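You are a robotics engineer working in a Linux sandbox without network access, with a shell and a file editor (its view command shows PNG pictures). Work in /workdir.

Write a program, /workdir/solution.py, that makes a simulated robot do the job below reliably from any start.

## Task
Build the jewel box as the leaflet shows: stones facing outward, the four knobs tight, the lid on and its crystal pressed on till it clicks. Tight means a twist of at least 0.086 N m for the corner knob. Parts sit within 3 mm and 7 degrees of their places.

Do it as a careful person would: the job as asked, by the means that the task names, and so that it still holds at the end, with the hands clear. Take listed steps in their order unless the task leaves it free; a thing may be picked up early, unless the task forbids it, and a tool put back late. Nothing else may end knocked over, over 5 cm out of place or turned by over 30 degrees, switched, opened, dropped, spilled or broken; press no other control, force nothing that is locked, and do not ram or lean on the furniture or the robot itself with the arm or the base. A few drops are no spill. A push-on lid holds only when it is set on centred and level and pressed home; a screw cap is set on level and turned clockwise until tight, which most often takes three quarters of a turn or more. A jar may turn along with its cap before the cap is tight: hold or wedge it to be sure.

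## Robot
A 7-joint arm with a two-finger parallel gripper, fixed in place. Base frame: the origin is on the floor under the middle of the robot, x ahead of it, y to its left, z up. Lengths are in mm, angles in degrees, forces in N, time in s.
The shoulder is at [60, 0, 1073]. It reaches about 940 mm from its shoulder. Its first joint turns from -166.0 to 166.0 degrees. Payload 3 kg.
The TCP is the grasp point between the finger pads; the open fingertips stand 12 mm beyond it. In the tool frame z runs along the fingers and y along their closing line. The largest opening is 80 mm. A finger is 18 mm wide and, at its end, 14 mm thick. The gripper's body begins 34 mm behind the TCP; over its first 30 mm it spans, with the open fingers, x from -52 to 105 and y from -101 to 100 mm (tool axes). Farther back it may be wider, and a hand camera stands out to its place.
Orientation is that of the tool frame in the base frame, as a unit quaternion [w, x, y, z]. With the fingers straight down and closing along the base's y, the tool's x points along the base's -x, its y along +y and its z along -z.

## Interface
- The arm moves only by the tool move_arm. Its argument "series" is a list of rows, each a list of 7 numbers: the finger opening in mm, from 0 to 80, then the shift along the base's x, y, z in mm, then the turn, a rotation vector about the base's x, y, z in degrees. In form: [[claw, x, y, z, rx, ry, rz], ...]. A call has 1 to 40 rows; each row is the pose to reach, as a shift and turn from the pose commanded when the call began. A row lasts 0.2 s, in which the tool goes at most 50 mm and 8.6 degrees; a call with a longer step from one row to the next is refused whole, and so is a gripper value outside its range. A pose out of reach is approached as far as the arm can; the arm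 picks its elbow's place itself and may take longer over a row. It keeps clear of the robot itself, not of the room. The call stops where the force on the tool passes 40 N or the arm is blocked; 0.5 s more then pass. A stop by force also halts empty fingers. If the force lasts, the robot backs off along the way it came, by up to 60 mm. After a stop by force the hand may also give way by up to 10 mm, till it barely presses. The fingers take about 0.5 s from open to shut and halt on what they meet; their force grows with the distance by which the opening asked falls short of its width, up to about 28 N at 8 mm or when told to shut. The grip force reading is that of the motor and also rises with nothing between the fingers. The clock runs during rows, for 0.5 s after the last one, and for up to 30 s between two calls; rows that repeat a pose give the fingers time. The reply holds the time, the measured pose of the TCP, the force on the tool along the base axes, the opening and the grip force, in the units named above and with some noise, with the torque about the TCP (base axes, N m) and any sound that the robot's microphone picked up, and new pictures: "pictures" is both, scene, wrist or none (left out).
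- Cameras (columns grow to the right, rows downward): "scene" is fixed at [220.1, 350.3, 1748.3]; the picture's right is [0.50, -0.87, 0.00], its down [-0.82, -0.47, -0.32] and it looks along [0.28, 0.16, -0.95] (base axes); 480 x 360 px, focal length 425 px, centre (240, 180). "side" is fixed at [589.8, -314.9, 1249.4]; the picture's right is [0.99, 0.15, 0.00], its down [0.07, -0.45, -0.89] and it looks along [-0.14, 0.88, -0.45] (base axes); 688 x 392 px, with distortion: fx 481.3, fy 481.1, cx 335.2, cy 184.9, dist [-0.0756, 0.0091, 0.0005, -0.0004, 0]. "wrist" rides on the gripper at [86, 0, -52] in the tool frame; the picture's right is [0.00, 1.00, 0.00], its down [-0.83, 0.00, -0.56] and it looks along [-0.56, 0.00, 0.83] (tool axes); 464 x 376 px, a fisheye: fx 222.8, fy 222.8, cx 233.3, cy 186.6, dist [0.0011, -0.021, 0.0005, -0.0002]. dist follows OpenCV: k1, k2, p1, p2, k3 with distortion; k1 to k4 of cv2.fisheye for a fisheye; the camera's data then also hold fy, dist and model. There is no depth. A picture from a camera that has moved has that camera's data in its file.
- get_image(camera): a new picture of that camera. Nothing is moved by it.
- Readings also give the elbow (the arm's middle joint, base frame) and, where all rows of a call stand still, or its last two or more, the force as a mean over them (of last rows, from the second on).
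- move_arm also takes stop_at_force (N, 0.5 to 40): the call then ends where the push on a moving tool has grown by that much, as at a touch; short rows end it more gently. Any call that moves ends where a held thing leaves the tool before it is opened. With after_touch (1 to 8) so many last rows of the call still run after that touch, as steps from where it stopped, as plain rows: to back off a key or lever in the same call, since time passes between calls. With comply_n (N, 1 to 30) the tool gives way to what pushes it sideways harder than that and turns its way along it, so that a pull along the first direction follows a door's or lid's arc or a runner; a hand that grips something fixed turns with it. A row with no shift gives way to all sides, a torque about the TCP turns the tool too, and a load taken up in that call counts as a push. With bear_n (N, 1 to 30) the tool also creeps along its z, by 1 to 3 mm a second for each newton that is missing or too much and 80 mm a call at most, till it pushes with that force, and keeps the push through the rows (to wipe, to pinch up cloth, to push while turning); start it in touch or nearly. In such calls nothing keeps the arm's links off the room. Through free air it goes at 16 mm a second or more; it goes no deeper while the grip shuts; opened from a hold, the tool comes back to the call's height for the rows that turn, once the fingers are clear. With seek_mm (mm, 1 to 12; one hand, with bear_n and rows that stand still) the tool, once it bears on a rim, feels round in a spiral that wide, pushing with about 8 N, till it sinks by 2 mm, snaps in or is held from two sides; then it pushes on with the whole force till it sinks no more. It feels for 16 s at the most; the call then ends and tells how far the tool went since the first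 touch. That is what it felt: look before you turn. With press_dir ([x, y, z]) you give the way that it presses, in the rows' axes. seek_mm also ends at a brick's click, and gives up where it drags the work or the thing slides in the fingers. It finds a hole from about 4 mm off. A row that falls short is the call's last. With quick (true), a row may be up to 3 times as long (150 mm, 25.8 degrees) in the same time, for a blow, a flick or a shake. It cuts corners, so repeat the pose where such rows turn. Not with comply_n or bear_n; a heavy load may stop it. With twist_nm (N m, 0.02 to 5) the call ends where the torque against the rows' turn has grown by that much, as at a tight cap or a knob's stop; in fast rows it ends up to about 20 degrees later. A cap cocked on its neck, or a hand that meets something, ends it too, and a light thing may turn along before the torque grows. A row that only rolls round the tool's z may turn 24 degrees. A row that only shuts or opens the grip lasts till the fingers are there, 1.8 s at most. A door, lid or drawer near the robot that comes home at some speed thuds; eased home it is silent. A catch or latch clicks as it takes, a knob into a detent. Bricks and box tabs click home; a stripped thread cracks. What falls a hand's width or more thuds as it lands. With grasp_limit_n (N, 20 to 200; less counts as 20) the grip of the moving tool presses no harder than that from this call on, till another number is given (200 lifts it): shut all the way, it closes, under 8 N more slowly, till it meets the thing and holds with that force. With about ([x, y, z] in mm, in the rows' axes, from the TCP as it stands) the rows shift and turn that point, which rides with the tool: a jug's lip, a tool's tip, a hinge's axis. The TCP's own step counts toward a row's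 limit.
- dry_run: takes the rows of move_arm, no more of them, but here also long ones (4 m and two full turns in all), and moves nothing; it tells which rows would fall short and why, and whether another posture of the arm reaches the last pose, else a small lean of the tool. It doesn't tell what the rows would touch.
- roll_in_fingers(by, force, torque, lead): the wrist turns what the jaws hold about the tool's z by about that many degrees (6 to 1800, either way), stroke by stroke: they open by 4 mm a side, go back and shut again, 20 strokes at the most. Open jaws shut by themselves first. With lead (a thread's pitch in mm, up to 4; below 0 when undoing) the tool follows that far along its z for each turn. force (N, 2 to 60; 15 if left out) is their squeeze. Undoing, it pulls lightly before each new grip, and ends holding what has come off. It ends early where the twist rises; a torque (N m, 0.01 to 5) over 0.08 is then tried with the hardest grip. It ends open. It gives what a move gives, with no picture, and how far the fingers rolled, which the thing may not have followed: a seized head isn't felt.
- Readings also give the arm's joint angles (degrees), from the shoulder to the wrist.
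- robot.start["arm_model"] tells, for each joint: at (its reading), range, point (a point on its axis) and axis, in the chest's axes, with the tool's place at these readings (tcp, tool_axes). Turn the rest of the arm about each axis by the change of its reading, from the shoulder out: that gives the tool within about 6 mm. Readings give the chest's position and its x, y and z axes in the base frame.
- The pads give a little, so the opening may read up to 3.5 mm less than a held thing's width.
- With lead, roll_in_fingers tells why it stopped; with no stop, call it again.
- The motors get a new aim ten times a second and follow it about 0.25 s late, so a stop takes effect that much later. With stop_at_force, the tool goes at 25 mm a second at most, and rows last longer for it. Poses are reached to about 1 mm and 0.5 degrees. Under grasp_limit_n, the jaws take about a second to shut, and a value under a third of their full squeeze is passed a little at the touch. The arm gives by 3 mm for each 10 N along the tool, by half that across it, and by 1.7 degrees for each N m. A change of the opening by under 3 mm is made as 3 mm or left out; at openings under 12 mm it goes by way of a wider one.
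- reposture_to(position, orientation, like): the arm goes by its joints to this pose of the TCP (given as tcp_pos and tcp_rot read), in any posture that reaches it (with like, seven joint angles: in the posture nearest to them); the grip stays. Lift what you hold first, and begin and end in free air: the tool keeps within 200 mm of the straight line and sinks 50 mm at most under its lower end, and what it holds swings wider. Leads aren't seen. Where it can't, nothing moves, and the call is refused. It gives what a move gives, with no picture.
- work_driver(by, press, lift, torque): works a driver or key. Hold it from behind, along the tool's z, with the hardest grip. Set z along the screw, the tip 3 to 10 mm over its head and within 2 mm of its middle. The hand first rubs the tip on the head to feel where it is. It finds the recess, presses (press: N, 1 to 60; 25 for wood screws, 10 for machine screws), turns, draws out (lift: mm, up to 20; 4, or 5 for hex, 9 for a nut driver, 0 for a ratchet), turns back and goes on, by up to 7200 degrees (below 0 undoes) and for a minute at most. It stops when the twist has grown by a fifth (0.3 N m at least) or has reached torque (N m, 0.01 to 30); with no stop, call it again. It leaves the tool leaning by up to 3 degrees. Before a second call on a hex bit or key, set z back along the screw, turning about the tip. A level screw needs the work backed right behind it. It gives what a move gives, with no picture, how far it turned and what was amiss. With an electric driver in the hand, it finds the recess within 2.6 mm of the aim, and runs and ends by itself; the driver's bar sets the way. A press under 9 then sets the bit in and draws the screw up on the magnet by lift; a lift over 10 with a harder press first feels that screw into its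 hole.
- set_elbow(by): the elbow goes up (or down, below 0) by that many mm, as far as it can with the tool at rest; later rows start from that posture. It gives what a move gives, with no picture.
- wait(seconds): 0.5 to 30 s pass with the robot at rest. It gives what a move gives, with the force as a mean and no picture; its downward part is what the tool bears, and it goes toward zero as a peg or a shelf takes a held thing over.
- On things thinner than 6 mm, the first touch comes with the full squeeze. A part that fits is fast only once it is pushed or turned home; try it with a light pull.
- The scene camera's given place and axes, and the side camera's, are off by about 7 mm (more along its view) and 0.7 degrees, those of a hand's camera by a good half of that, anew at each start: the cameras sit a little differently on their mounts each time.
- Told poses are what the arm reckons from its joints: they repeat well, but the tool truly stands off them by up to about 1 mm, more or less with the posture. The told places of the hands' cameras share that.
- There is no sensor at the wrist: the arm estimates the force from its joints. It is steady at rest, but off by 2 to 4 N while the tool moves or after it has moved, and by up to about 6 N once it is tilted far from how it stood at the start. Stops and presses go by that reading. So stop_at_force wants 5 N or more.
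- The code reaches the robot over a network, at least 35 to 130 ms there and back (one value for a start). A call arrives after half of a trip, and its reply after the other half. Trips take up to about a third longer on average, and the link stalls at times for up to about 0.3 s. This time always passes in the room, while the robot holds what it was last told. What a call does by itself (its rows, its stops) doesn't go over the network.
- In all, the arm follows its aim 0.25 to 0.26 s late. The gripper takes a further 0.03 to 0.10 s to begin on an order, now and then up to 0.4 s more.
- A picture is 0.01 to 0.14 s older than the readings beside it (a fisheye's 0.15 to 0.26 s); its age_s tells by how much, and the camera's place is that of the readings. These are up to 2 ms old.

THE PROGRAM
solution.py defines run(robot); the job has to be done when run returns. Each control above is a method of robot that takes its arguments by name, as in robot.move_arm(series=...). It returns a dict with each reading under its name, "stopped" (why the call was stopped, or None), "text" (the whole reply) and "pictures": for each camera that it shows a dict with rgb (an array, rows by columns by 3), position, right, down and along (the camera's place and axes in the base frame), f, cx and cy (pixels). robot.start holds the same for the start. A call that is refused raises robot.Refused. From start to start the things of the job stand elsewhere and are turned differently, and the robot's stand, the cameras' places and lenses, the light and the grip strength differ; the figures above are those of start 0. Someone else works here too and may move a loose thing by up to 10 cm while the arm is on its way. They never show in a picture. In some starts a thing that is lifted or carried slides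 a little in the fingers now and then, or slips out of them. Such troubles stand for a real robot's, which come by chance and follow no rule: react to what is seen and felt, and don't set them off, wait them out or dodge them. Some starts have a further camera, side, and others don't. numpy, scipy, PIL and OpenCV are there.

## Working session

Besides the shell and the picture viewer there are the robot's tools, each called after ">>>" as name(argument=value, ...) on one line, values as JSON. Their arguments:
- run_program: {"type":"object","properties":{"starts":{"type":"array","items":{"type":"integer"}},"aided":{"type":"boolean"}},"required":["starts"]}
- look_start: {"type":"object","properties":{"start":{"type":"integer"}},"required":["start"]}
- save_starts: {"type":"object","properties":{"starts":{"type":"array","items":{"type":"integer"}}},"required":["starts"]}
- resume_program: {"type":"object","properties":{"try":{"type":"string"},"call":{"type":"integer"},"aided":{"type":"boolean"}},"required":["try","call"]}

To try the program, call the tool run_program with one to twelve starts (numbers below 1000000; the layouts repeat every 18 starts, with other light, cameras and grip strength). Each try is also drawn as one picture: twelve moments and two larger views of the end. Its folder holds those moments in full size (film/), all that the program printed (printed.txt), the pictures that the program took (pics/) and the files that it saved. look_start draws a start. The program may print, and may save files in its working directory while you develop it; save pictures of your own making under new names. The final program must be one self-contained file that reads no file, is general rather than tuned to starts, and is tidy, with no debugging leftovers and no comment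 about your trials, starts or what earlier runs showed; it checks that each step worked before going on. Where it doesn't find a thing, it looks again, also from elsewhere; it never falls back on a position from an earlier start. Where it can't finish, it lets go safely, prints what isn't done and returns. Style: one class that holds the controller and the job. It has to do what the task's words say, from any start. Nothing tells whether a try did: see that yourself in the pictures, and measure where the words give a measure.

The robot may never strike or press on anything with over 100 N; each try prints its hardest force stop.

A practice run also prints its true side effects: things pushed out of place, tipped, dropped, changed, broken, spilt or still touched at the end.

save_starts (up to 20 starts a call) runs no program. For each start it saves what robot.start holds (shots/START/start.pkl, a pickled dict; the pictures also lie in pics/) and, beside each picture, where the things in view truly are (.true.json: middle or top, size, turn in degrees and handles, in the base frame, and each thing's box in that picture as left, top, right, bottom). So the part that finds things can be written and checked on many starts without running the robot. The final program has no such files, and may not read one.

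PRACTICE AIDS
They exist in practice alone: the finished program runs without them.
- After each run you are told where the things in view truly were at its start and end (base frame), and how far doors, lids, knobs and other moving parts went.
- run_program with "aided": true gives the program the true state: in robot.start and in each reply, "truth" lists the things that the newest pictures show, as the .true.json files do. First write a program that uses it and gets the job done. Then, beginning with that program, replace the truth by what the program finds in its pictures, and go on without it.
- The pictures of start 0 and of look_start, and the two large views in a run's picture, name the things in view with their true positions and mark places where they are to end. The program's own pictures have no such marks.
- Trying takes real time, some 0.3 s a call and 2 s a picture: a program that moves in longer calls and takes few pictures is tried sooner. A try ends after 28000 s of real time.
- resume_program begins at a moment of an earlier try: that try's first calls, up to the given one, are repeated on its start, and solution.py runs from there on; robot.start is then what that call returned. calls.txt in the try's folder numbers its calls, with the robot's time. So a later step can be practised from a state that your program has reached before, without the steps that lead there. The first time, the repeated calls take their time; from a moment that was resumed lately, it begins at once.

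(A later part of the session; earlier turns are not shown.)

```bash
cd /workdir && sed -n 271,520p src/e_job.py; cat dbg.py x5.py dev.py
```

```text
        views += self.look_from([tool_pose(place, outward + 90, pitch) @ shift(x=-pitch) for pitch in (28, -22)])
        if not self.remeasure(self.base, views):
            return False
        self.base.pose = aligned(self.base.pose, Z, Z)
        mount = fit_mount(self.mount, [self.base], views, self.others(self.base))
        shares = [edge_equations(view, self.base, self.others(self.base), 2)[3].mean() for view in views]
        if min(shares) < 0.5 * max(shares):
            return False
        self.mount = mount
        return True

    def prepare(self):
        views = self.find_workplace()
        for attempt in range(4):
            self.parts = []
            self.find_parts(views, ["base"])
            self.base = next(iter(self.parts), None)
            if self.base and self.calibrate():
                break
            views = self.survey(attempt + 1)
        else:
            raise Setback("the base is not to be found")
        for view in views:
            view.eye = view.told @ self.mount
        self.mat.pose[2, 3] = self.base.pose[2, 3]
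        fit(self.mat, views, self.others(), (9, 9, 0.01, 0.01, 0.01, 2))
        self.find_parts(views)

    def remeasure(self, part, views):
        """Finds a loose part in close views, near where it was. Returns whether its pose is now clear."""
        scene = make_scene(views, self.others(part))
        found = locate(part.kind, [part.pose], scene, self.mat)
        if not found or found.score < 0.65:
            guesses = search(part.kind, scene, self.mat, middle(part), count=2)
            found = best_of(filter(None, [found, locate(part.kind, guesses, scene, self.mat)]))
        if not found:
            return False
        part.pose, part.score, yaw = found.pose, found.score, 0
        if part.kind == "post" and tilt(part) > 155:
            part.pose = part.pose @ shift(z=POST_HEIGHT) @ turn(X, 180)
        if part.kind == "post" and tilt(part) < 25:
            yaw = groove_turn(part, scene)
        elif part.kind.endswith("panel") and tilt(part) < 25:
            yaw = stones_turn(part, scene)
        part.pose = part.pose @ turn(Z, yaw or 0)
        return yaw is not None

    def inspect(self, part, turned=0):
        return self.remeasure(part, self.look_round(part, 3, turned))

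    def check_base(self, views):
        """Corrects the base's pose from close views. Returns whether it still stands about where it did."""
        mounted = [part for part in self.parts if part.seat is not None]
        trial = make_thing("base", self.base.pose)
        quality = fit(trial, views, self.others(self.base), (2, 2, 0.01, 0.01, 0.01, 1), (5, 3, 2, 2))
        self.note("base", quality, difference(trial.pose, self.base.pose)[[0, 1, 5]])
        if quality < 0.15:
            return False
        self.base.pose = trial.pose
        for part in mounted:
            part.pose = self.base.pose @ part.seat
        return True

    def note(self, *words):
        pass

    # ------------------------------------------------------------ handling

    def effort(self, world, T, opening):
        """A cost for having the hand at a pose; infinite where it is out of reach or would touch something."""
        gap = room(world, T, opening, 1.0)
        postures = [joints_for(self.arm, U) for U in (T, raised(T, 70))] if gap >= 1.0 else [None]
        if any(joints is None for joints in postures):
            return np.inf
        return max(map(strain, postures)) + 2 * max(0, 4 - gap) + 0.1 * (8 - gap)

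    def plan_install(self, part, target):
        """The grasp and the part's pose at its seat that are easiest together, or None."""
        width, best = WIDTHS[part.kind], (np.inf, None)
        source = make_world(self.mat, self.others())
        goal = make_world(self.mat, self.others(part))
        for G, cost in sorted(grasps(part.kind), key=lambda option: option[1]):
            if cost < best[0]:
                cost += self.effort(source, part.pose @ G, width + 14)
            for T in equal_turns(part.kind):
                if cost < best[0] and (total := cost + self.effort(goal, target @ T @ G, width + 9)) < best[0]:
                    best = total, (G, T)
        self.note("plan", best[0])
        return best[1]

    def free_places(self, part):
        """Poses on the mat at which a part can be set down, the roomiest first."""
        if part.kind in PLATES:
            racks = [self.mat.pose @ shift(x, y) for x, y, half in RACKS if (half > 40) == ("long" in part.kind)]
            return [T for T in racks if all(distance(T, other.pose) > 30 for other in self.parts)]
        cloud = make_world(self.mat, self.others(part)).cloud[::3]
        cloud = cloud[cloud[:, 2] > self.mat.pose[2, 3] + 2]
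        radius = np.hypot(*part.shape.size[:2]) / 2 if part.kind != "post" else 30
        half = MAT_SIZE / 2 - radius - 8
        spots = apply(self.mat.pose, lattice(spaced(-half[0], half[0], 15), spaced(-half[1], half[1], 15), [0]))
        gaps = [cKDTree(cloud[cloud[:, 2] > self.mat.pose[2, 3] + height, :2]).query(spots[:, :2])[0] for height in (0, 30)]
        reach = np.linalg.norm((spots - self.arm.points[0])[:, :2], axis=1)
        merit = np.minimum(gaps[0], 50) + np.minimum(gaps[1], 130) / 2 - np.maximum(np.abs(reach - 560) - 110, 0) / 2
        places = []
        for k in np.argsort(-merit):
            if gaps[0][k] > radius + 8 and all(np.linalg.norm(spots[k] - T[:3, 3]) > 40 for T in places):
                places.append(pose(spots[k]))
        return places[:10]

    def plan_regrasp(self, part):
        """The tool's poses for taking the part and for setting it down, better turned or better placed; or None."""
        width, best = WIDTHS[part.kind], (np.inf, None)
        source, goal = make_world(self.mat, self.others()), make_world(self.mat, self.others(part))
        places, tried = self.free_places(part), 0
        for T, swing, cost in sorted(regrasps(part, self.mat), key=lambda option: option[2]):
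            if cost >= best[0] or tried > 10 or (cost := cost + self.effort(source, T, width + 14)) >= best[0]:
                continue
            tried += 1
            grip = inverse(T) @ part.pose
            turned = T @ turn(Y, swing) @ grip
            if not swing and tilt(part) < 20:
                turned = aligned(turned, Z, Z)
            turned = turn(Z, -bearing(turned[:3, 0]) * (part.kind in PLATES)) @ turned
            turned = shift(*-apply(turned, part.shape.middle)) @ turned
            height = max(-apply(turned, part.shape.points)[:, 2].min(),
                         1.5 - hand_corners(turned @ inverse(grip), hand_boxes(width + 14))[:, 2].min())
            if height + apply(turned, part.shape.points)[:, 2].min() > 5:
                continue
            for (rank, place), yaw in itertools.product(enumerate(places), range(0, 360, 180 if part.kind in PLATES else 30)):
                U = place @ flat(0, 0, height, yaw) @ turned @ inverse(grip)
                if cost + rank / 5 < best[0] and (total := cost + rank / 5 + self.effort(goal, U, width + 9)) < best[0]:
                    best = total, (T, U)
                    self.last = swing
        self.note("regrasp", best[0], tilt(part), self.last if best[1] else None)
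        return best[1]

    def pick(self, part, T):
        """Takes the part with the tool at the pose, and lifts it clear of its neighbours."""
        width = WIDTHS[part.kind]
        self.travel(raised(T, max(top_of(part) + 30 - T[2, 3], 30)), width + 14, pictures="wrist")
        scene = make_scene([self.view()], self.others(part))
        check = scored(part.kind, part.pose, scene, (2, 2, 0.01, 0.01, 0.01, 2), (4, 3, 2))
        self.note("pre", check.score, difference(check.pose, part.pose)[[0, 1, 5]])
        if check.score < 0.3 or distance(check.pose, part.pose) > 3:
            raise Setback(f"the {part.kind} is no longer where it was seen")
        if self.feel(T, 10):
            raise Setback(f"the fingers met something on the way to the {part.kind}")
        self.set_fingers(0)
        if not width - 3.5 < self.reply["opening"] < width + 2.5:
            raise Setback(f"the fingers did not close properly on the {part.kind}")
        along = (inverse(self.tool) @ T)[:3, 3] * [part.kind in ("post", "frame", *PLATES), 0, 1]
        self.held, self.grip = part, shift(*along) @ inverse(T) @ part.pose
        self.go(glide(self.aim, raised(self.aim, 20), step=7) + glide(raised(self.aim, 20), raised(self.aim, 70), step=20))

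    def measure_slide(self, view):
        """How far the held part seems to have slid down between the pads."""
        part = self.held
        scene = make_scene([Record(**{**vars(view), "hand": view.hand[:1]})], self.others())
        drops = np.arange(0, 22.0)
        scores = np.array([scored(part.kind, raised(part.pose, -drop), scene).score for drop in drops])
        self.note("grip", drops[scores.argmax()], scores[0], scores.max())
        return drops[scores.argmax()]

    def let_go(self):
        part, self.held = self.held, None
        self.set_fingers(WIDTHS[part.kind] + 9)
        self.rise(max(top_of(part) + 35 - self.aim[2, 3], 35))

    def regrasp(self, part):
        """Takes the part and sets it down upright, or nearer to that, or where it is easier to take."""
        plan = self.plan_regrasp(part)
        if not plan:
            raise Setback(f"there is no way to take the {part.kind}")
        self.pick(part, plan[0])
        self.travel(raised(plan[1], 45))
        self.feel(plan[1], 6)
        self.let_go()

    def carry_to(self, seat):
        """Brings the held part over its seat, with the base measured afresh."""
        top = max(top_of(part) for part in self.parts if part is self.base or part.seat is not None)
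        height = top + 28 - (self.base.pose @ seat)[2, 3]
        self.travel(raised(self.base.pose @ seat, height) @ inverse(self.grip), pictures="wrist")
        self.measure_slide(self.view())
        if not self.check_base([self.view()]):
            raise Setback("the base is no longer where it was seen")
        self.go([raised(self.base.pose @ seat, height) @ inverse(self.grip)])

    def lower_into(self, seat):
        """Lowers the held part until it bears on something. Returns how far it is then short of its seat."""
        target = self.base.pose @ seat
        self.feel(raised(target, -4) @ inverse(self.grip), 8)
        short = self.held.pose[2, 3] - target[2, 3]
        self.note("lower", short, difference(self.held.pose, target)[[0, 1, 5]], self.reply["wrist_force"])
        return short

    def insert(self, seat):
        short = self.lower_into(seat)
        if short > 22:
            raise Setback(f"the {self.held.kind} does not go into its place")

    def screw(self, seat):
        self.lower_into(seat)
        for _ in range(3):
            self.take_reply(self.robot.roll_in_fingers(by=1800, torque=0.12, lead=1.0), resync=True)
            self.note("roll", self.held.pose[2, 3] - (self.base.pose @ seat)[2, 3], self.reply["text"][:900])
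            break

    def press(self, seat):
        self.lower_into(seat)
        self.move([self.aim] * 8, bear_n=28)
        self.note("press", self.held.pose[2, 3] - (self.base.pose @ seat)[2, 3], self.reply["text"][:600])

    def verify(self, part, seat):
        """Looks whether the part sits in its seat."""
        views = self.look_round(self.base, 2)
        self.check_base(views)
        target, scene = self.base.pose @ seat, make_scene(views, self.others(part))
        seated = scored(part.kind, target, scene)
        found = best_of([scored(part.kind, raised(target, by), scene, (3, 3, 9, 2, 2, 3), (4, 3, 2, 2)) for by in (0, 5, 10)])
        self.note("verify", seated.score, found.score, difference(found.pose, target))
        part.seat, part.pose = seat, target

    def install(self, kind, seat):
        loose = [part for part in self.parts if part.kind == kind and part.seat is None]
        part = min(loose, key=lambda p: tilt(p) // 20 * 1000 + distance(p.pose, self.base.pose))
        for _ in range(6):
            if not self.inspect(part):
                raise Setback(f"the {kind} is not to be made out")
            plan = self.plan_install(part, self.base.pose @ seat) if tilt(part) < 20 else None
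            if plan:
                break
            self.regrasp(part)
        else:
            raise Setback(f"the {kind} does not come to stand")
        G, seat = plan[0], seat @ plan[1]
        self.pick(part, part.pose @ G)
        self.carry_to(seat)
        {"knob": self.screw, "crystal": self.press}.get(kind, self.insert)(seat)
        self.let_go()
        self.verify(part, seat)


import pickle, time, traceback
np.set_printoptions(precision=1, suppress=True, linewidth=200)
KIND={'marble base':'base','corner post':'post','top frame':'frame','jewel box lid':'lid','corner knob':'knob'}
class Debug(Builder):
    def __init__(self, robot):
        super().__init__(robot); self.log=[]; self.tag='start'; self.truth=robot.start.get('truth') or []; self.t0=time.time()
    def take_reply(self, reply, resync=False):
        if reply.get('truth'): self.truth=reply['truth']
        super().take_reply(reply, resync)
    def view(self):
        v=super().view(); l=self.reply
        self.log.append(dict(name=self.tag,pic=l['pictures']['wrist'],p=l['tcp_pos'],q=l['tcp_rot'],j=l['joint angles'],opening=l['opening'],truth=l.get('truth'),mount=self.mount,gains=self.gains,
            mat=self.mat.pose.copy(),things=[(t.kind,t.pose.copy(),t is self.held) for t in [self.leaflet,*self.parts]]))
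        return v
    def vs(self,t):
        c=[u for u in self.truth if KIND.get(u['name'],u['name'])==t.kind and np.linalg.norm(middle(t)-u['centre'])<40]
        if not c: return 'tilt %.0f z %.1f'%(tilt(t),middle(t)[2])
        u=min(c,key=lambda u:np.linalg.norm(middle(t)-u['centre']))
        return '%s yaw %.1f tilt %.0f/%d'%(middle(t)-u['centre'],wrap(bearing(t.pose[:3,0])-u['yaw'],180 if t.kind in('base','frame','lid') else 360),tilt(t),u['tilt'])
    def save(self):
        for l in self.log:
            l['pic']=dict(l['pic'])
        pickle.dump(self.log,open('log.pkl','wb'))
    def note(self,*words):
        f=lambda w: '%.2f'%w if isinstance(w,(float,np.floating)) else str(np.array(w) if isinstance(w,list) else w).replace('\n',' | ')
        extra=' TRUE '+self.vs(self.held) if self.held and words[0] in ('grip','lower') and self.truth else ''
        print('%4.0f'%self.reply['time'],*map(f,words),extra,file=OUT,flush=True)
    def state(self):
        return dict(time=self.reply['time'],arm=self.arm,aim=self.aim,opening=self.opening,mount=self.mount,gains=self.gains,mat=self.mat.pose.copy(),leaflet=self.leaflet.pose,
            parts=[(p.kind,p.pose.copy(),p.seat) for p in self.parts])
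    def restore(self,s):
        for k in ('arm','aim','opening','mount','gains'): setattr(self,k,s[k])
        self.mat=make_thing('mat',s['mat']); self.leaflet=make_thing('leaflet',s['leaflet']); self.parts=[]
        for k,T,seat in s['parts']: p=make_thing(k,T); p.seat=seat; self.parts.append(p)
        self.base=self.parts[0]
OUT=open('out.txt','w')
def run(robot):
    b=Debug(robot); states={}; first=0
    try:
        if robot.start['time']>0:
            S=pickle.load(open(RESUME,'rb')); first=min(S,key=lambda k:abs(S[k]['time']-robot.start['time'])); b.restore(S[first])
        else:
            b.prepare()
            b.note('mount',difference(b.mount,np.eye(4)),'base',b.vs(b.base),'parts',len(b.parts),'t',round(time.time()-b.t0))
        for k,(kind,seat) in list(enumerate(STEPS))[first:]:
            b.tag='%s:%d'%(kind,k); b.note('==',b.tag); states[k]=b.state()
            b.install(kind,seat)
    except Exception: traceback.print_exc(file=OUT)
    pickle.dump(states,open('states.pkl','wb'))
    b.save(); print('time',b.reply['time'],round(time.time()-b.t0))
RESUME='/workdir/resume.pkl'
import glob,pickle,sys,os
for f in sorted(glob.glob('/workdir/src/*.py')): exec(compile(open(f).read(),f,'exec'))
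np.set_printoptions(precision=2,suppress=True,linewidth=150)
def draw(view,things,sc=3,crop=None,res=True,label=''):
    im=cv2.resize((np.clip(view.rgb,0,1)*255).astype(np.uint8)[:,:,::-1],None,fx=sc,fy=sc,interpolation=cv2.INTER_CUBIC)
    for t in things:
        e=visible_edges(view,t,[o for o in things if o is not t])
        for p,o in zip(e.pixels,e.outline):
            cv2.circle(im,tuple(int(round(c*16)) for c in (p+.5)*sc-.5),12,(0,255,0) if o else (255,255,0),-1,cv2.LINE_AA,4)
    if crop is not None:
        c,r=crop; c=project(view,np.array(c,float)) if len(c)==3 else np.array(c)
        im=cv2.getRectSubPix(im,(int(2*r*sc),int(2*r*sc)),tuple(map(float,np.clip(c,0,np.array(view.size)-1)*sc)))
    cv2.putText(im,label,(3,12),0,.45,(0,255,255),1)
    return im
def grid(ims,cols,out='/workdir/v/a.png'):
    h=max(i.shape[0] for i in ims); w=max(i.shape[1] for i in ims)
    ims=[cv2.copyMakeBorder(i,0,h-i.shape[0],0,w-i.shape[1],0) for i in ims]
    while len(ims)%cols: ims.append(np.zeros_like(ims[0]))
    cv2.imwrite(out,np.vstack([np.hstack(ims[i:i+cols]) for i in range(0,len(ims),cols)]))
def ortho(view,T,xr,yr,z,sc):
    xs=np.arange(xr[0],xr[1],1/sc); ys=np.arange(yr[1],yr[0],-1/sc)
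    P=np.stack([*np.meshgrid(xs,ys),np.full((len(ys),len(xs)),z)],-1)
    return (np.clip(sample(view.rgb,project(view,apply(T,P))),0,1)*255).astype(np.uint8)[:,:,::-1].copy()
def show(T): return np.r_[T[:3,3],bearing(T[:3,0]),angle_between(T[:3,2],Z)]
def tune(builder,params,T,views,others=(),free=(9,9,.01,.01,.01,9),steps=(1,.5,.25,.12),reach=3):
    params=dict(params); th=Record(shape=builder(**params),pose=T)
    def score(p):
        t=Record(shape=builder(**p),pose=th.pose); w=np.concatenate([edge_equations(v,t,others,reach)[3] for v in views]); return w.mean()
    for st in steps:
        fit(th,views,others,free,(4,3,2,2)); best=score(params)
        for k in params:
            for sg in (1,-1):
                for _ in range(8):
                    p=dict(params); p[k]+=sg*st; s=score(p)
                    if s>best: best,params=s,p
                    else: break
        th.shape=builder(**params)
    print({k:round(v,2) for k,v in params.items()},round(best,3),show(th.pose)); return th

import json,time
def truth0(i):
    T={}
    for f in glob.glob(f'/workdir/shots/{i}/pics/*.true.json'):
        for t in json.load(open(f))['things']: T[(t['name'],tuple(t['centre']))]=t
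    return list(T.values())
def true_mat(i):
    f=[t for t in truth0(i) if t['name']=='top frame'][0]
    return flat(*f['centre'][:2],748,f['yaw'])@shift(-289,-69.5,0)
def wrist_view(l,m=np.eye(4),gains=np.ones(3)):
    v=develop(make_view(l['pic']),gains); v.eye=v.told@m
    v.tool=pose(l['p'],Rotation.from_quat(np.roll(l['q'],-1)).as_matrix())
    v.hand=[Record(shape=hand_shape(l['opening']),pose=v.eye@inverse(m)@inverse(v.told)@v.tool)]
    return v

KIND={'marble base':'base','corner post':'post','top frame':'frame','jewel box lid':'lid','corner knob':'knob'}
def versus(t,truth):
    c=[u for u in truth if KIND.get(u['name'],u['name'])==t.kind]
    if not c: return None
    u=min(c,key=lambda u:np.linalg.norm(middle(t)-u['centre']))
    if np.linalg.norm(middle(t)-u['centre'])>40: return None
    return np.r_[middle(t)-u['centre'],wrap(bearing(t.pose[:3,0])-u['yaw'],{'post':90,'knob':.001}.get(t.kind,180)),tilt(t),u['tilt']]
def falsecol(v):
    pal=np.float32([(0,200,255),(255,255,0),(160,100,255),(255,0,120),(120,120,120),(0,50,0),(0,0,0)])
    return np.clip(v.maps[...,:7]@pal[:v.maps.shape[2]],0,255).astype(np.uint8)
def rgb8(v,g=1): return (np.clip(v.rgb*g,0,1)*255).astype(np.uint8)[:,:,::-1].copy()
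def logged(run,name=None):
    L=pickle.load(open(glob.glob(f'/workdir/runs/{run}*/log.pkl')[0],'rb'))
    return [l for l in L if name is None or l['name']==name]
def lview(l):
    v=develop(make_view(l['pic']),l['gains']); v.eye=v.told@l['mount']
    v.tool=pose(l['p'],Rotation.from_quat(np.roll(l['q'],-1)).as_matrix())
    v.hand=[Record(shape=hand_shape(round(l['opening'])),pose=v.tool)]
    return v
def lthings(l): return [make_thing(k,T) for k,T,h in l['things']]
```

```bash
cd /workdir && ls runs; cat runs/012_start0/out.txt | cut -c1-260
```

```text
002_start2
003_start0
004_start0
005_start0
006_start1
007_start0
007_start1
007_start2
007_start3
007_start4
007_start5
007_start6
007_start7
007_start8
008_start0
009_start13
009_start16
009_start2
009_start7
010_start2
011_start3
012_start0
012_start3
  50 mount [ 0.1  3.1 -4.2  0.2 -0.5  0.3] base [ 0.5  0.5 -0.2] yaw 0.0 tilt 0/0 parts 18 t 48 
  50 == post:0 
  86 plan 1.23 
  92 pre 0.81 [0.4 0.2 0.2] 
 103 grip 1.00 0.86 0.86  TRUE [-0.5  0.2 -0.2] yaw -0.2 tilt 0/0
 103 base 0.54 [-0.   0.2 -0.1] 
 110 lower 0.74 [-0.4 -0.2 -0.2] [-0.1  0.4  0.9]  TRUE [0.4 0.2 0.1] yaw -0.2 tilt 0/0
 122 base 0.56 [-0.3 -0.3  0. ] 
 122 verify 0.82 0.85 [-1.  -0.4  1.7 -0.1  0.7  1.9] 
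 122 == post:1 
 135 plan 0.20 
 144 pre 0.94 [-0.4  0.2 -1.1] 
 154 grip 1.00 0.93 0.94  TRUE [-0.2  1.4  0.3] yaw 0.1 tilt 0/0
 154 base 0.62 [0.3 0.3 0.7] 
 161 lower 0.58 [ 0.4  0.5 -0.1] [-1.   0.1  1.8]  TRUE [ 0.5  0.8 -0.1] yaw 0.6 tilt 0/0
 172 base 0.54 [ 0.  -0.  -0.7] 
 172 verify 0.74 0.75 [-0.2  0.6  1.4  0.7  0.4 -0.3] 
 172 == post:2 
 185 plan 0.20 
 190 pre 0.79 [-0.1  0.4  0.3] 
 198 grip 1.00 0.84 0.84  TRUE [ 0.6  0.9 -0.3] yaw 0.0 tilt 0/0
 198 base 0.49 [ 0.6 -0.2 -0.1] 
 206 lower 0.57 [ 0.  -0.2  0.2] [-0.8  0.   2.3]  TRUE [ 0.6  0.7 -0.2] yaw 0.0 tilt 0/0
 216 base 0.53 [-0.4  0.3  0.1] 
 216 verify 0.71 0.73 [ 0.8  0.1  1.4  0.2 -0.7  0.4] 
 216 == post:3 
 227 regrasp 2.41 90.00 90.00 
 236 pre 0.89 [-0.3  0.4 -0.1] 
 268 plan 1.22 
 277 pre 0.78 [ 0.  -0.3 -0. ] 
 290 grip 0.00 0.86 0.86  TRUE [1.  0.1 0.1] yaw -0.4 tilt 0/0
 290 base 0.52 [ 0.1  0.  -0. ] 
 297 lower 1.03 [-0.1 -0.3  0.2] [-0.1  0.7  2.1]  TRUE [1.  0.  0.3] yaw 0.1 tilt 0/0
 309 base 0.48 [-0.2 -0.3  0.1] 
 309 verify 0.51 0.52 [-1.5 -1.4  4.3 -0.9  1.9 -2.8] 
 309 == long panel:4 
 320 plan 1.49 
 325 pre 0.61 [ 0.8 -0.7  0.3] 
 334 grip 21.00 0.63 0.74  TRUE [ 0.3  0.5 -0.1] yaw -0.1 tilt 0/0
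 334 base 0.50 [ 0.2  0.1 -0.1] 
 341 lower 0.75 [ 0.7 -0.1 -0.1] [-1.2  0.4  2.6]  TRUE [ 0.9  0.8 -0.5] yaw -0.2 tilt 0/0
 352 base 0.49 [-0.3  0.   0.3] 
 352 verify 0.26 0.27 [-1.4  2.  -0.3  2.4  2.1 -0.5] 
 352 == long panel:5 
 368 plan 0.35 
 375 pre 0.54 [ 0.9 -0.9 -0.3] 
 385 grip 21.00 0.61 0.70  TRUE [ 0.4 -0.  -0.1] yaw 0.3 tilt 0/0
 385 base 0.46 [-0.7  0.2  0.1] 
 392 lower 0.46 [-0.3  0.5  0. ] [-2.4  0.5  2.4]  TRUE [ 0.8  0.7 -0.7] yaw 0.3 tilt 0/0
 401 base 0.43 [ 0.8 -0.2 -0.2] 
 401 verify 0.57 0.61 [-0.3  1.5  0.5 -0.1  1.  -0.1] 
 401 == short panel:6 
 415 plan 14.10 
 419 pre 0.54 [-0.3 -0.2  0.9] 
 433 grip 21.00 0.61 0.73  TRUE [ 1.7 -0.8 -3.9] yaw -0.1 tilt 0/0
 433 base 0.52 [-0.  -0.3  0.2] 
 440 lower -2.81 [0.1 0.4 0.1] [-1.4 -0.3  5.2]  TRUE [ 1.3 -0.2 -4. ] yaw 0.4 tilt 0/0
 452 base 0.42 [-0.1  0.1 -0.1] 
 452 verify 0.40 0.40 [ 0.4  0.3 -0.2  0.2 -0.3 -0.8] 
 452 == short panel:7 
 462 plan 0.35 
 468 pre 0.50 [ 0.9 -0.8  0.2] 
 477 grip 21.00 0.64 0.73  TRUE [-0.   0.4  0.2] yaw -0.0 tilt 0/0
 477 base 0.40 [-0.6  0.3  0.1] 
 484 lower 0.73 [ 0.8  0.5 -0.3] [-1.2  0.9  1.9]  TRUE [ 0.9  0.9 -0.5] yaw -0.0 tilt 0/0
 495 base 0.37 [ 0.6  0.  -0.2] 
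 495 verify 0.37 0.40 [-0.1 -0.  10.1 -0.2 -0.8 -0. ] 
 495 == long divider:8 
 511 plan 0.87 
 518 pre 0.59 [ 1.1 -1.1  0. ] 
 529 grip 21.00 0.93 0.98  TRUE [ 1.1  0.9 -0.9] yaw 0.2 tilt 0/1
 529 base 0.43 [-0.3 -0.1 -0.4] 
 536 lower 0.21 [ 0.7  0.5 -0.1] [ 2.2 -0.3  7.6]  TRUE [ 0.8  1.1 -0.5] yaw -0.3 tilt 0/0
 546 base 0.36 [ 0.4 -0.1  0.4] 
 546 verify 0.97 0.98 [ 1.4 -1.   8.3 -2.2 -1.4 -0.6] 
 546 == short divider:9 
 560 plan 5.65 
 564 pre 0.63 [ 0.7 -1.1  0.1] 
 574 grip 18.00 0.90 0.92  TRUE [ 0.8  0.5 -0.2] yaw 0.1 tilt 0/0
 574 base 0.45 [-0.4  0.   0.2] 
 581 lower 0.43 [ 0.7  0.7 -0.3] [-0.7  0.3  1.3]  TRUE [ 0.8  0.3 -0.3] yaw -0.0 tilt 0/0
 591 base 0.40 [ 0.5 -0.2 -0.2] 
 591 verify 0.87 0.91 [ 0.3  0.8  5.8  0.9 -1.1 -0.3] 
 591 == frame:10 
 604 plan 0.20 
 608 pre 0.92 [-0.3  0.3  0. ] 
 617 grip 0.00 0.95 0.95  TRUE [ 0.5 -0.  -0.4] yaw 0.0 tilt 0/0
 617 base 0.49 [-1.   0.3 -0.4] 
 622 lower 0.30 [ 0.7 -0.1 -0.2] [-0.2  0.8  2.4]  TRUE [ 0.4  0.6 -0.4] yaw -0.6 tilt 0/0
 632 base 0.34 [ 1.1 -0.   0.5] 
 632 verify 0.85 0.87 [-0.4  0.7  0.7 -0.2  0.1 -0.3] 
 632 == knob:11 
 644 plan inf 
 644 regrasp 4.37 0.00 0 
 653 pre 0.84 [-0.1  0.2 -0.1] 
 682 plan 2.80 
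 690 pre 0.85 [-0.1  0.  -0.4] 
 700 grip 0.00 0.82 0.82  TRUE tilt 0 z 871.9
 700 base 0.33 [-1.7 -0.3 -0.2] 
 704 lower 5.68 [0.6 0.2 0. ] [-1.   0.5  2.1]  TRUE tilt 0 z 842.0
 764 roll 1.78 time: 764.1 | tcp_pos: [553.7, 610.3, 843.7] | tcp_rot: [-0.001, 0.426, 0.905, 0.002] | wrist_force: [-0.9, -0.5, 2.0] | mean force: [-0.75, -0.55, 1.99] | ft_torque: [-0.01, -0.01, -0.25] | opening: 29.0 | finger_force: 0.1 | joint angles: [54.
 776 base 0.39 [1.4 0.3 0.2] 
 776 verify 0.56 0.72 [ 0.  -0.2  4.3  0.2  0.3  0.8] 
 776 == knob:12 
 789 plan 2.75 
 793 pre 0.83 [-0.5  0.1  0.2] 
 803 grip 0.00 0.79 0.79  TRUE [ 0.7 -0.1  1.1] yaw -12.1 tilt 0/0
 803 base 0.44 [-0.2 -0.4 -0.2] 
 807 lower 6.02 [-0.3 -0.2  0. ] [-1.1  0.   2.2]  TRUE [-0.3  0.7  0.3] yaw -13.1 tilt 0/0
 865 roll 1.53 time: 865.3 | tcp_pos: [462.0, 546.0, 842.5] | tcp_rot: [-0.005, 0.578, 0.816, 0.002] | wrist_force: [-1.1, 0.7, -0.3] | mean force: [-1.09, 0.82, -0.16] | ft_torque: [-0.09, 0.09, -0.11] | opening: 29.0 | finger_force: 0.1 | joint angles: [62.9
 878 base 0.38 [0.4 0.2 0.2] 
 878 verify 0.63 0.78 [-0.5  0.6  3.4 -0.5  0.  -0.5] 
 878 == knob:13 
 891 plan 2.78 
 899 pre 0.83 [ 0.2  0.6 -0.2] 
 907 grip 1.00 0.80 0.81  TRUE [0.5 1.2 0.4] yaw 39.1 tilt 0/0
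 907 base 0.55 [ 0.   0.5 -0.1] 
 911 lower 6.28 [ 0.4 -0.2  0.2] [-1.1 -0.4  1.8]  TRUE [0.8 1.  0.5] yaw 40.1 tilt 0/0
 971 roll 2.08 time: 970.8 | tcp_pos: [509.3, 478.6, 843.5] | tcp_rot: [-0.001, 0.679, 0.734, 0.004] | wrist_force: [0.2, 1.7, 0.6] | mean force: [-0.05, 1.27, 0.62] | ft_torque: [-0.12, 0.12, -0.35] | opening: 29.2 | finger_force: 0.1 | joint angles: [69.8, 3
 985 base 0.37 [-0.1 -0.9  0.2] 
 985 verify 0.62 0.74 [-0.6  0.2  3.8  0.2 -0.5  0.3] 
 985 == knob:14 
 996 regrasp 14.72 180.00 -76.00 
1006 pre 0.59 [-0.1 -0.3  0.1] 
1034 regrasp 15.03 90.00 -67.00 
1043 pre 0.76 [-0.1  0.1 -0.4] 
1069 plan 2.78 
1078 pre 0.83 [0.  0.7 0.2] 
1087 grip 1.00 0.81 0.81  TRUE [-0.5  0.5  0. ] yaw 163.1 tilt 0/1
1087 base 0.44 [-0.  -0.2 -0.2] 
1091 lower 5.76 [0.1 0.1 0.1] [1.  0.9 1.2]  TRUE [0.2 0.4 0. ] yaw 157.0 tilt 0/0
1151 roll 1.16 time: 1150.6 | tcp_pos: [601.1, 541.4, 842.6] | tcp_rot: [-0.002, 0.577, 0.817, -0.003] | wrist_force: [-0.1, 0.9, -0.2] | mean force: [-0.24, 0.88, 0.05] | ft_torque: [-0.07, 0.07, -0.27] | opening: 29.0 | finger_force: 0.0 | joint angles: [51.
1163 base 0.42 [ 0.3 -0.8 -0.5] 
1163 verify 0.59 0.63 [-0.8 -0.1  3.8 -0.2  1.3 -0.3] 
1163 == lid:15 
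1179 plan 5.55 
1182 pre 0.84 [0.6 0.3 0.1] 
1191 grip 0.00 0.69 0.69  TRUE [0.2 0.9 0.4] yaw -1.0 tilt 0/0
1191 base 0.59 [-0.6 -0.1  0.3] 
1196 lower 0.01 [0.6 0.6 0.1] [-1.5 -2.3  5.2]  TRUE [0.1 0.7 0.3] yaw -0.2 tilt 0/0
1206 base 0.71 [ 0.4  0.2 -0.2] 
1206 verify 0.77 0.76 [ 0.5  0.  -0.2 -0.1 -0.7  0.8] 
1206 == crystal:16 
1220 plan 0.51 
1224 pre 0.81 [ 0.   0.1 -0.2] 
1233 grip 0.00 0.78 0.78  TRUE tilt 0 z 888.8
1233 base 0.72 [ 0.1 -0.9 -0.1] 
1236 lower 0.59 [ 0.1 -0.1 -0.1] [-1.4  0.8  1.5]  TRUE tilt 0 z 854.6
1239 press -0.51 time: 1238.7 | tcp_pos: [532.6, 543.1, 857.8] | tcp_rot: [0.003, -0.638, 0.77, 0.002] | wrist_force: [-7.4, -5.4, 28.2] | mean force: [-6.49, -4.75, 23.33] | ft_torque: [0.02, 0.03, -0.2] | opening: 21.0 | finger_force: 27.8 | joint angles: [5
1251 base 0.64 [-0.   0.6  0.1] 
1251 verify 0.83 0.84 [ 0.9  0.  -0.1 -0.5  0.4 -0.3] 
```

```bash
cd /workdir && ls runs/012_start0 runs/012_start0/film; grep -E " (roll|press) " runs/012_start0/out.txt | cut -c200-1200; cat runs/012_start0/printed.txt; tail -30 runs/012_start3/out.txt | cut -c1-250; ls runs/012_start0/*.txt runs/012_start0/*.json 2>/dev/null
```

```text
runs/012_start0:
calls.txt
film
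film.png
log.pkl
out.txt
pics
printed.txt
solution.py
states.pkl

runs/012_start0/film:
00_0s.png
01_39s.png
02_88s.png
03_134s.png
04_192s.png
05_269s.png
06_381s.png
07_522s.png
08_764s.png
09_911s.png
10_1078s.png
11_1251s.png
.25] | opening: 29.0 | finger_force: 0.1 | joint angles: [54.4, 61.5, -6.1, 55.7, 6.2, 62.9, 99.2] | elbow: [252.0, 251.9, 1152.0] | chest position: [0.1, 0.1, 1073.1] | chest axes: [[1.0, 0.0, 0.0], [0.0, 1.0, 0.0], [0.0, 0.0, 1.0]] | fingers rolled: 1120.0 | strokes: 7 
11] | opening: 29.0 | finger_force: 0.1 | joint angles: [62.9, 39.4, -10.6, 96.9, 10.5, 44.4, 117.8] | elbow: [193.0, 228.0, 1266.1] | chest position: [0.1, 0.1, 1073.1] | chest axes: [[1.0, 0.0, 0.0], [0.0, 1.0, 0.0], [0.0, 0.0, 1.0]] | fingers rolled: 1050.0 | strokes: 7 
 | opening: 29.2 | finger_force: 0.1 | joint angles: [69.8, 38.7, -25.3, 102.3, 22.9, 43.5, 118.3] | elbow: [180.9, 228.0, 1273.1] | chest position: [0.1, 0.1, 1073.1] | chest axes: [[1.0, 0.0, 0.0], [0.0, 1.0, 0.0], [0.0, 0.0, 1.0]] | fingers rolled: 1080.0 | strokes: 7 
.27] | opening: 29.0 | finger_force: 0.0 | joint angles: [51.5, 56.6, -10.3, 65.3, 10.2, 59.3, 111.0] | elbow: [263.9, 231.8, 1178.9] | chest position: [0.1, 0.1, 1073.1] | chest axes: [[1.0, 0.0, 0.0], [0.0, 1.0, 0.0], [0.0, 0.0, 1.0]] | fingers rolled: 1140.0 | strokes: 7 
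-0.2] | opening: 21.0 | finger_force: 27.8 | joint angles: [54.1, 44.8, -6.5, 84.2, 6.2, 51.0, -33.7] | elbow: [232.0, 222.0, 1239.2] | joints allow a turn about the tool's z of: [170.0, -200.0] | chest position: [-0.7, -0.8, 1073.0] | chest axes: [[1.0, 0.0, 0.0006], [0.0, 1.0, 0.0006], [-0.0006, -0.0006, 1.0]] | heard: snap 
time 1250.8 1303
 714 lower 5.90 [-0.3  0.1  0.3] [1.1 0.6 0.9]  TRUE tilt 0 z 842.2
 772 roll 2.60 time: 772.3 | tcp_pos: [485.6, 526.7, 844.0] | tcp_rot: [-0.003, 0.612, 0.791, 0.002] | wrist_force: [1.2, 0.5, -0.9] | mean force: [1.01, 0.48, -0.66] | ft_torque: [-0.12, 0.04, 0.14] | opening: 28.7 | finger_force: 0.1 | joint angles
 784 base 0.49 [0.3 0.7 0.3] 
 784 verify 0.51 0.70 [-0.   0.1  4.1  0.4 -0.4 -0.5] 
 784 == knob:13 
 796 plan 2.71 
 805 pre 0.84 [-0.2 -0.  -0.1] 
 814 grip 0.00 0.81 0.81  TRUE [-0.1  0.6  0.8] yaw 37.4 tilt 0/0
 814 base 0.60 [0.1 0.5 0. ] 
 818 lower 6.20 [0.1 0.1 0.1] [0.4 0.4 1. ]  TRUE [0.9 0.7 0.6] yaw 41.4 tilt 0/0
 877 roll 4.40 time: 877.0 | tcp_pos: [427.5, 468.8, 844.9] | tcp_rot: [-0.004, 0.647, 0.763, 0.003] | wrist_force: [0.4, 0.5, 0.6] | mean force: [0.44, 0.35, 0.64] | ft_torque: [-0.21, -0.09, 0.08] | opening: 28.7 | finger_force: 0.2 | joint angles:
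 890 base 0.56 [-0.3 -0.1  0.1] 
 890 verify 0.65 0.81 [-0.7 -0.1  3.9  0.1  0.2  0.6] 
 890 == knob:14 
 901 plan inf 
 901 regrasp 9.66 0.00 0 
 908 pre 0.00 [0. 0. 0.] 
Traceback (most recent call last):
  File "solution.py", line 1428, in run
    b.install(kind,seat)
    ~~~~~~~~~^^^^^^^^^^^
  File "solution.py", line 1371, in install
    self.regrasp(part)
    ~~~~~~~~~~~~^^^^^^
  File "solution.py", line 1312, in regrasp
    self.pick(part, plan[0])
    ~~~~~~~~~^^^^^^^^^^^^^^^
  File "solution.py", line 1283, in pick
    raise Setback(f"the {part.kind} is no longer where it was seen")
<run_path>.Setback: the knob is no longer where it was seen
runs/012_start0/calls.txt
runs/012_start0/out.txt
runs/012_start0/printed.txt
```

```bash
cd /workdir && wc -l runs/012_start0/calls.txt && grep -n roll runs/012_start0/calls.txt | head; sed -n 1,10p runs/012_start0/calls.txt | cut -c1-200; ls runs/012_start0/pics | wc -l; df -h /workdir | tail -1; nproc
```

```text
399 runs/012_start0/calls.txt
273:273 764.1 s roll_in_fingers
291:291 865.3 s roll_in_fingers
310:310 970.8 s roll_in_fingers
358:358 1150.6 s roll_in_fingers
1 6.6 s move_arm
2 10.0 s move_arm
3 12.2 s move_arm
4 14.4 s move_arm
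5 17.8 s move_arm
6 21.6 s move_arm
7 26.0 s set_elbow
8 28.4 s move_arm
9 29.4 s set_elbow
10 32.5 s move_arm
300
/dev/vda        252G  2.2G   79G   3% /
2
```

```bash
cd /workdir && sed -n 268,276p runs/012_start0/calls.txt && cat > solution.py <<'EOF'
def run(robot):
    def show(tag, r):
        skip=('pictures','text','truth','chest axes','chest position','elbow','arm_model','tcp_rot')
        print(tag, {k:v for k,v in r.items() if k not in skip})
        print('   TEXT', [l for l in r['text'].split('\n') if not l.startswith(('tcp','chest','elbow','joint','wrist','ft_','mean','finger_f','opening','time'))])
    show('start', robot.start)
    r = robot.roll_in_fingers(by=400, torque=0.12, lead=1.0); show('r0', r)
    r = robot.roll_in_fingers(by=1800, torque=0.12, lead=1.0); show('r1', r)
    r = robot.roll_in_fingers(by=360, torque=0.12, lead=1.0); show('r2', r)
    r = robot.move_arm(series=[[30,0,0,0,0,0,8*k] for k in range(1,12)]); show('back', r)
    r = robot.move_arm(series=[[0,0,0,0,0,0,0]]*4); show('grip', r)
    r = robot.move_arm(series=[[0,0,0,0,0,0,-1*k] for k in range(1,30)], twist_nm=0.1); show('tw', r)
    r = robot.move_arm(series=[[30,0,0,0,0,0,0]]*3); show('open', r)
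    r = robot.move_arm(series=[[30,0,0,10*k,0,0,0] for k in range(1,6)]); show('up', r)
EOF
```

```text
268 696.0 s move_arm
269 697.1 s set_elbow
270 700.5 s move_arm
271 701.8 s move_arm
272 704.1 s move_arm
273 764.1 s roll_in_fingers
274 765.1 s move_arm
275 766.6 s move_arm
276 770.6 s move_arm
```

>>> resume_program(try="012_start0", call=272, aided=true)

```text
start 0: the program ran to its end; ended at 826 s after 8 calls; force stops 0; side effects: none; picture: runs/013_start0/film.png
truly, at the start (base frame, mm): marble base middle [531.0, 544.0, 791.0], turned -145.0 degrees; corner post middle [613.0, 471.0, 776.0], turned 47.0 degrees; corner post middle [562.0, 353.0, 776.0], turned 106.0 degrees; corner post middle [476.0, 423.0, 776.0], turned -133.0 degrees; corner post middle [742.0, 240.0, 750.0], turned 171.0 degrees; long panel middle [282.0, 572.0, 776.0], turned -44.0 degrees; short panel middle [248.0, 731.0, 776.0], turned -44.0 degrees; long panel middle [345.0, 637.0, 776.0], turned -44.0 degrees; short panel middle [311.0, 796.0, 776.0], turned -44.0 degrees; long divider middle [408.0, 701.0, 770.0], turned -44.0 degrees; short divider middle [186.0, 667.0, 770.0], turned -44.0 degrees; jewel box lid middle [373.0, 446.0, 762.0], turned -64.0 degrees; top frame middle [726.0, 378.0, 763.0], turned -44.0 degrees; corner knob middle [634.0, 318.0, 758.0], turned 12.0 degrees; corner knob middle [677.0, 291.0, 758.0], turned -36.0 degrees; corner knob middle [462.0, 290.0, 750.0], turned 106.0 degrees
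truly, at the end (base frame, mm): marble base middle [531.0, 544.0, 791.0], turned -145.0 degrees; corner post middle [553.0, 610.0, 793.0], turned -145.0 degrees; corner post middle [509.0, 478.0, 793.0], turned 35.0 degrees; corner post middle [461.0, 545.0, 793.0], turned -53.0 degrees; corner post middle [601.0, 543.0, 793.0], turned 125.0 degrees; long panel middle [506.0, 578.0, 793.0], turned -145.0 degrees; short panel middle [486.0, 512.0, 793.0], turned -55.0 degrees; long panel middle [555.0, 510.0, 793.0], turned 35.0 degrees; short panel middle [576.0, 577.0, 793.0], turned 125.0 degrees; long divider middle [531.0, 544.0, 787.0], turned -145.0 degrees; short divider middle [531.0, 545.0, 787.0], turned -55.0 degrees; jewel box lid middle [373.0, 446.0, 762.0], turned -64.0 degrees; top frame middle [531.0, 544.0, 824.0], turned -145.0 degrees; corner knob middle [634.0, 318.0, 758.0], turned 12.0 degrees; corner knob middle [677.0, 291.0, 758.0], turned -36.0 degrees; corner knob middle [462.0, 290.0, 750.0], turned 106.0 degrees
5, 0.83, 1.65], 'ft_torque': [0.0, 0.23, -0.29], 'opening': 29.0, 'finger_force': 0.1, 'joint angles': [53.9, 62.3, -5.6, 54.3, 6.3, 64.0, 99.3], 'fingers rolled': 1080.0, 'strokes': 7}
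   TEXT ['fingers rolled: 1080.0', 'strokes: 7']
r2 {'stopped': None, 'time': 816.1, 'tcp_pos': [553.7, 609.9, 842.0], 'wrist_force': [-0.5, 0.8, 0.1], 'mean force': [-0.57, 0.59, 0.32], 'ft_torque': [0.0, 0.04, -0.27], 'opening': 29.0, 'finger_force': 0.2, 'joint angles': [53.9, 61.7, -5.6, 55.7, 6.5, 62.8, 99.2], 'fingers rolled': 360.0, 'strokes': 3}
   TEXT ['fingers rolled: 360.0', 'strokes: 3']
back {'stopped': None, 'time': 818.9, 'tcp_pos': [553.4, 610.1, 842.1], 'wrist_force': [-0.3, 0.6, 1.1], 'ft_torque': [-0.15, 0.14, -0.31], 'opening': 29.0, 'finger_force': 0.1, 'joint angles': [47.1, 62.8, 7.4, 53.5, -7.4, 64.9, 16.7], "joints allow a turn about the tool's z of": [110.0, -240.0]}
   TEXT []
grip {'stopped': None, 'time': 820.5, 'tcp_pos': [553.3, 610.3, 842.2], 'wrist_force': [-0.4, 1.3, 1.5], 'mean force': [-0.43, 1.23, 1.43], 'ft_torque': [-0.05, 0.22, -0.27], 'opening': 17.8, 'finger_force': 28.1, 'joint angles': [47.1, 62.8, 7.4, 53.5, -7.4, 64.8, 16.8], "joints allow a turn about the tool's z of": [110.0, -240.0]}
   TEXT []
tw {'stopped': 'stopped in row 7: the torque grew by the amount asked; the commanded pose is now the measured one', 'time': 823.1, 'tcp_pos': [553.3, 610.3, 842.2], 'wrist_force': [0.4, 0.3, 0.8], 'ft_torque': [0.1, 0.19, -0.18], 'opening': 17.8, 'finger_force': 28.1, 'joint angles': [47.5, 62.8, 6.7, 53.5, -6.4, 64.8, 22.1], "joints allow a turn about the tool's z of": [100.0, -240.0], 'stopped in row 7': 'the torque grew by the amount asked; the commanded pose is now the measured one'}
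   TEXT ['stopped in row 7: the torque grew by the amount asked; the commanded pose is now the measured one']
open {'stopped': None, 'time': 824.4, 'tcp_pos': [553.3, 610.3, 842.2], 'wrist_force': [0.3, 0.3, 1.1], 'mean force': [0.36, 0.25, 1.08], 'ft_torque': [0.07, 0.16, -0.17], 'opening': 29.8, 'finger_force': 0.0, 'joint angles': [47.5, 62.8, 6.7, 53.5, -6.4, 64.8, 22.1], "joints allow a turn about the tool's z of": [100.0, -240.0]}
   TEXT []
up {'stopped': None, 'time': 826.0, 'tcp_pos': [553.0, 610.3, 892.4], 'wrist_force': [-0.1, 0.4, 1.0], 'ft_torque': [-0.01, -0.03, -0.16], 'opening': 29.8, 'finger_force': 0.0, 'joint angles': [47.4, 58.7, 6.9, 53.4, -6.2, 69.0, 22.0], "joints allow a turn about the tool's z of": [100.0, -240.0]}
   TEXT []
```

```bash
cd /workdir && cat runs/013_start0/printed.txt | cut -c1-700; cat runs/013_start0/calls.txt | tail -12
```

```text
start {'stopped': "stopped in row 8: the force on the tool changed by as much as was asked; the commanded pose now lies on the row's line, as far along as the tool got", 'time': 704.1, 'tcp_pos': [553.3, 610.2, 847.4], 'wrist_force': [-1.0, 0.5, 2.1], 'ft_torque': [-0.03, -0.16, -0.35], 'opening': 18.0, 'finger_force': 27.9, 'joint angles': [37.5, 64.2, 25.6, 54.5, -24.9, 66.0, -110.0], "joints allow a turn about the tool's z of": [240.0, -100.0], 'stopped in row 8': "the force on the tool changed by as much as was asked; the commanded pose now lies on the row's line, as far along as the tool got"}
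   TEXT ["stopped in row 8: the force on the tool changed by as much as was asked; the commanded pose now lies on the row's line, as far along as the tool got"]
r0 {'stopped': None, 'time': 723.1, 'tcp_pos': [553.3, 610.6, 846.2], 'wrist_force': [0.3, -0.1, 1.1], 'mean force': [0.41, -0.07, 0.89], 'ft_torque': [-0.01, 0.19, -0.23], 'opening': 29.0, 'finger_force': 0.0, 'joint angles': [54.7, 61.6, -6.7, 55.1, 6.8, 63.7, 98.7], 'fingers rolled': 400.0, 'strokes': 3}
   TEXT ['fingers rolled: 400.0', 'strokes: 3']
r1 {'stopped': None, 'time': 790.1, 'tcp_pos': [553.5, 610.4, 842.3], 'wrist_force': [0.5, 0.8, 1.7], 'mean force': [0.5, 0.83, 1.65], 'ft_torque': [0.0, 0.23, -0.29], 'opening': 29.0, 'finger_force': 0.1, 'joint angles': [53.9, 62.3, -5.6, 54.3, 6.3, 64.0, 99.3], 'fingers rolled': 1080.0, 'strokes': 7}
   TEXT ['fingers rolled: 1080.0', 'strokes: 7']
r2 {'stopped': None, 'time': 816.1, 'tcp_pos': [553.7, 609.9, 842.0], 'wrist_force': [-0.5, 0.8, 0.1], 'mean force': [-0.57, 0.59, 0.32], 'ft_torque': [0.0, 0.04, -0.27], 'opening': 29.0, 'finger_force': 0.2, 'joint angles': [53.9, 61.7, -5.6, 55.7, 6.5, 62.8, 99.2], 'fingers rolled': 360.0, 'strokes': 3}
   TEXT ['fingers rolled: 360.0', 'strokes: 3']
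back {'stopped': None, 'time': 818.9, 'tcp_pos': [553.4, 610.1, 842.1], 'wrist_force': [-0.3, 0.6, 1.1], 'ft_torque': [-0.15, 0.14, -0.31], 'opening': 29.0, 'finger_force': 0.1, 'joint angles': [47.1, 62.8, 7.4, 53.5, -7.4, 64.9, 16.7], "joints allow a turn about the tool's z of": [110.0, -240.0]}
   TEXT []
grip {'stopped': None, 'time': 820.5, 'tcp_pos': [553.3, 610.3, 842.2], 'wrist_force': [-0.4, 1.3, 1.5], 'mean force': [-0.43, 1.23, 1.43], 'ft_torque': [-0.05, 0.22, -0.27], 'opening': 17.8, 'finger_force': 28.1, 'joint angles': [47.1, 62.8, 7.4, 53.5, -7.4, 64.8, 16.8], "joints allow a turn about the tool's z of": [110.0, -240.0]}
   TEXT []
tw {'stopped': 'stopped in row 7: the torque grew by the amount asked; the commanded pose is now the measured one', 'time': 823.1, 'tcp_pos': [553.3, 610.3, 842.2], 'wrist_force': [0.4, 0.3, 0.8], 'ft_torque': [0.1, 0.19, -0.18], 'opening': 17.8, 'finger_force': 28.1, 'joint angles': [47.5, 62.8, 6.7, 53.5, -6.4, 64.8, 22.1], "joints allow a turn about the tool's z of": [100.0, -240.0], 'stopped in row 7': 'the torque grew by the amount asked; the commanded pose is now the measured one'}
   TEXT ['stopped in row 7: the torque grew by the amount asked; the commanded pose is now the measured one']
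open {'stopped': None, 'time': 824.4, 'tcp_pos': [553.3, 610.3, 842.2], 'wrist_force': [0.3, 0.3, 1.1], 'mean force': [0.36, 0.25, 1.08], 'ft_torque': [0.07, 0.16, -0.17], 'opening': 29.8, 'finger_force': 0.0, 'joint angles': [47.5, 62.8, 6.7, 53.5, -6.4, 64.8, 22.1], "joints allow a turn about the tool's z of": [100.0, -240.0]}
   TEXT []
up {'stopped': None, 'time': 826.0, 'tcp_pos': [553.0, 610.3, 892.4], 'wrist_force': [-0.1, 0.4, 1.0], 'ft_torque': [-0.01, -0.03, -0.16], 'opening': 29.8, 'finger_force': 0.0, 'joint angles': [47.4, 58.7, 6.9, 53.4, -6.2, 69.0, 22.0], "joints allow a turn about the tool's z of": [100.0, -240.0]}
   TEXT []
269 697.1 s set_elbow
270 700.5 s move_arm
271 701.8 s move_arm
272 704.1 s move_arm
273 723.1 s roll_in_fingers
274 790.1 s roll_in_fingers
275 816.1 s roll_in_fingers
276 818.9 s move_arm
277 820.5 s move_arm
278 823.1 s move_arm
279 824.4 s move_arm
280 826.0 s move_arm
```

```bash
cd /workdir && sed -n 288,292p runs/012_start0/calls.txt && cat > solution.py <<'EOF'
def run(robot):
    def show(tag, r):
        t=robot.get_image(camera='wrist').get('truth') or []
        k=[(u['centre'],u['yaw'],u['tilt']) for u in t if u['name']=='corner knob' and u['centre'][2]>800]
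        b=[(u['centre'],u['yaw']) for u in t if u['name']=='marble base']
        print(tag, r['time'], r['tcp_pos'], r['ft_torque'][2], r['opening'], r['stopped'], k, b)
        print('   TEXT', [l for l in r['text'].split('\n') if not l.startswith(('tcp','chest','elbow','joint','wrist','ft_','mean','finger_f','opening','time'))])
    show('start', robot.start)
    for i in range(4):
        r = robot.roll_in_fingers(by=1800 if i<2 else 300, torque=0.12, lead=1.0); show('r%d'%i, r)
    r = robot.move_arm(series=[[30,0,0,0,0,0,8*k] for k in range(1,12)]); show('back', r)
    r = robot.move_arm(series=[[0,0,0,0,0,0,0]]*4); show('grip', r)
    r = robot.move_arm(series=[[0,0,0,0,0,0,-1*k] for k in range(1,30)], twist_nm=0.1); show('tw', r)
    r = robot.move_arm(series=[[30,0,0,0,0,0,0]]*3); show('open', r)
    r = robot.move_arm(series=[[30,0,0,10*k,0,0,0] for k in range(1,6)]); show('up', r)
    r = robot.move_arm(series=[[30,0,0,0,0,0,4*k] for k in range(1,6)]); show('free back', r)
    r = robot.move_arm(series=[[30,0,0,0,0,0,-1*k] for k in range(1,30)], twist_nm=0.1); show('free tw', r)
EOF
```

```text
288 802.6 s move_arm
289 803.9 s move_arm
290 806.6 s move_arm
291 865.3 s roll_in_fingers
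292 866.3 s move_arm
```

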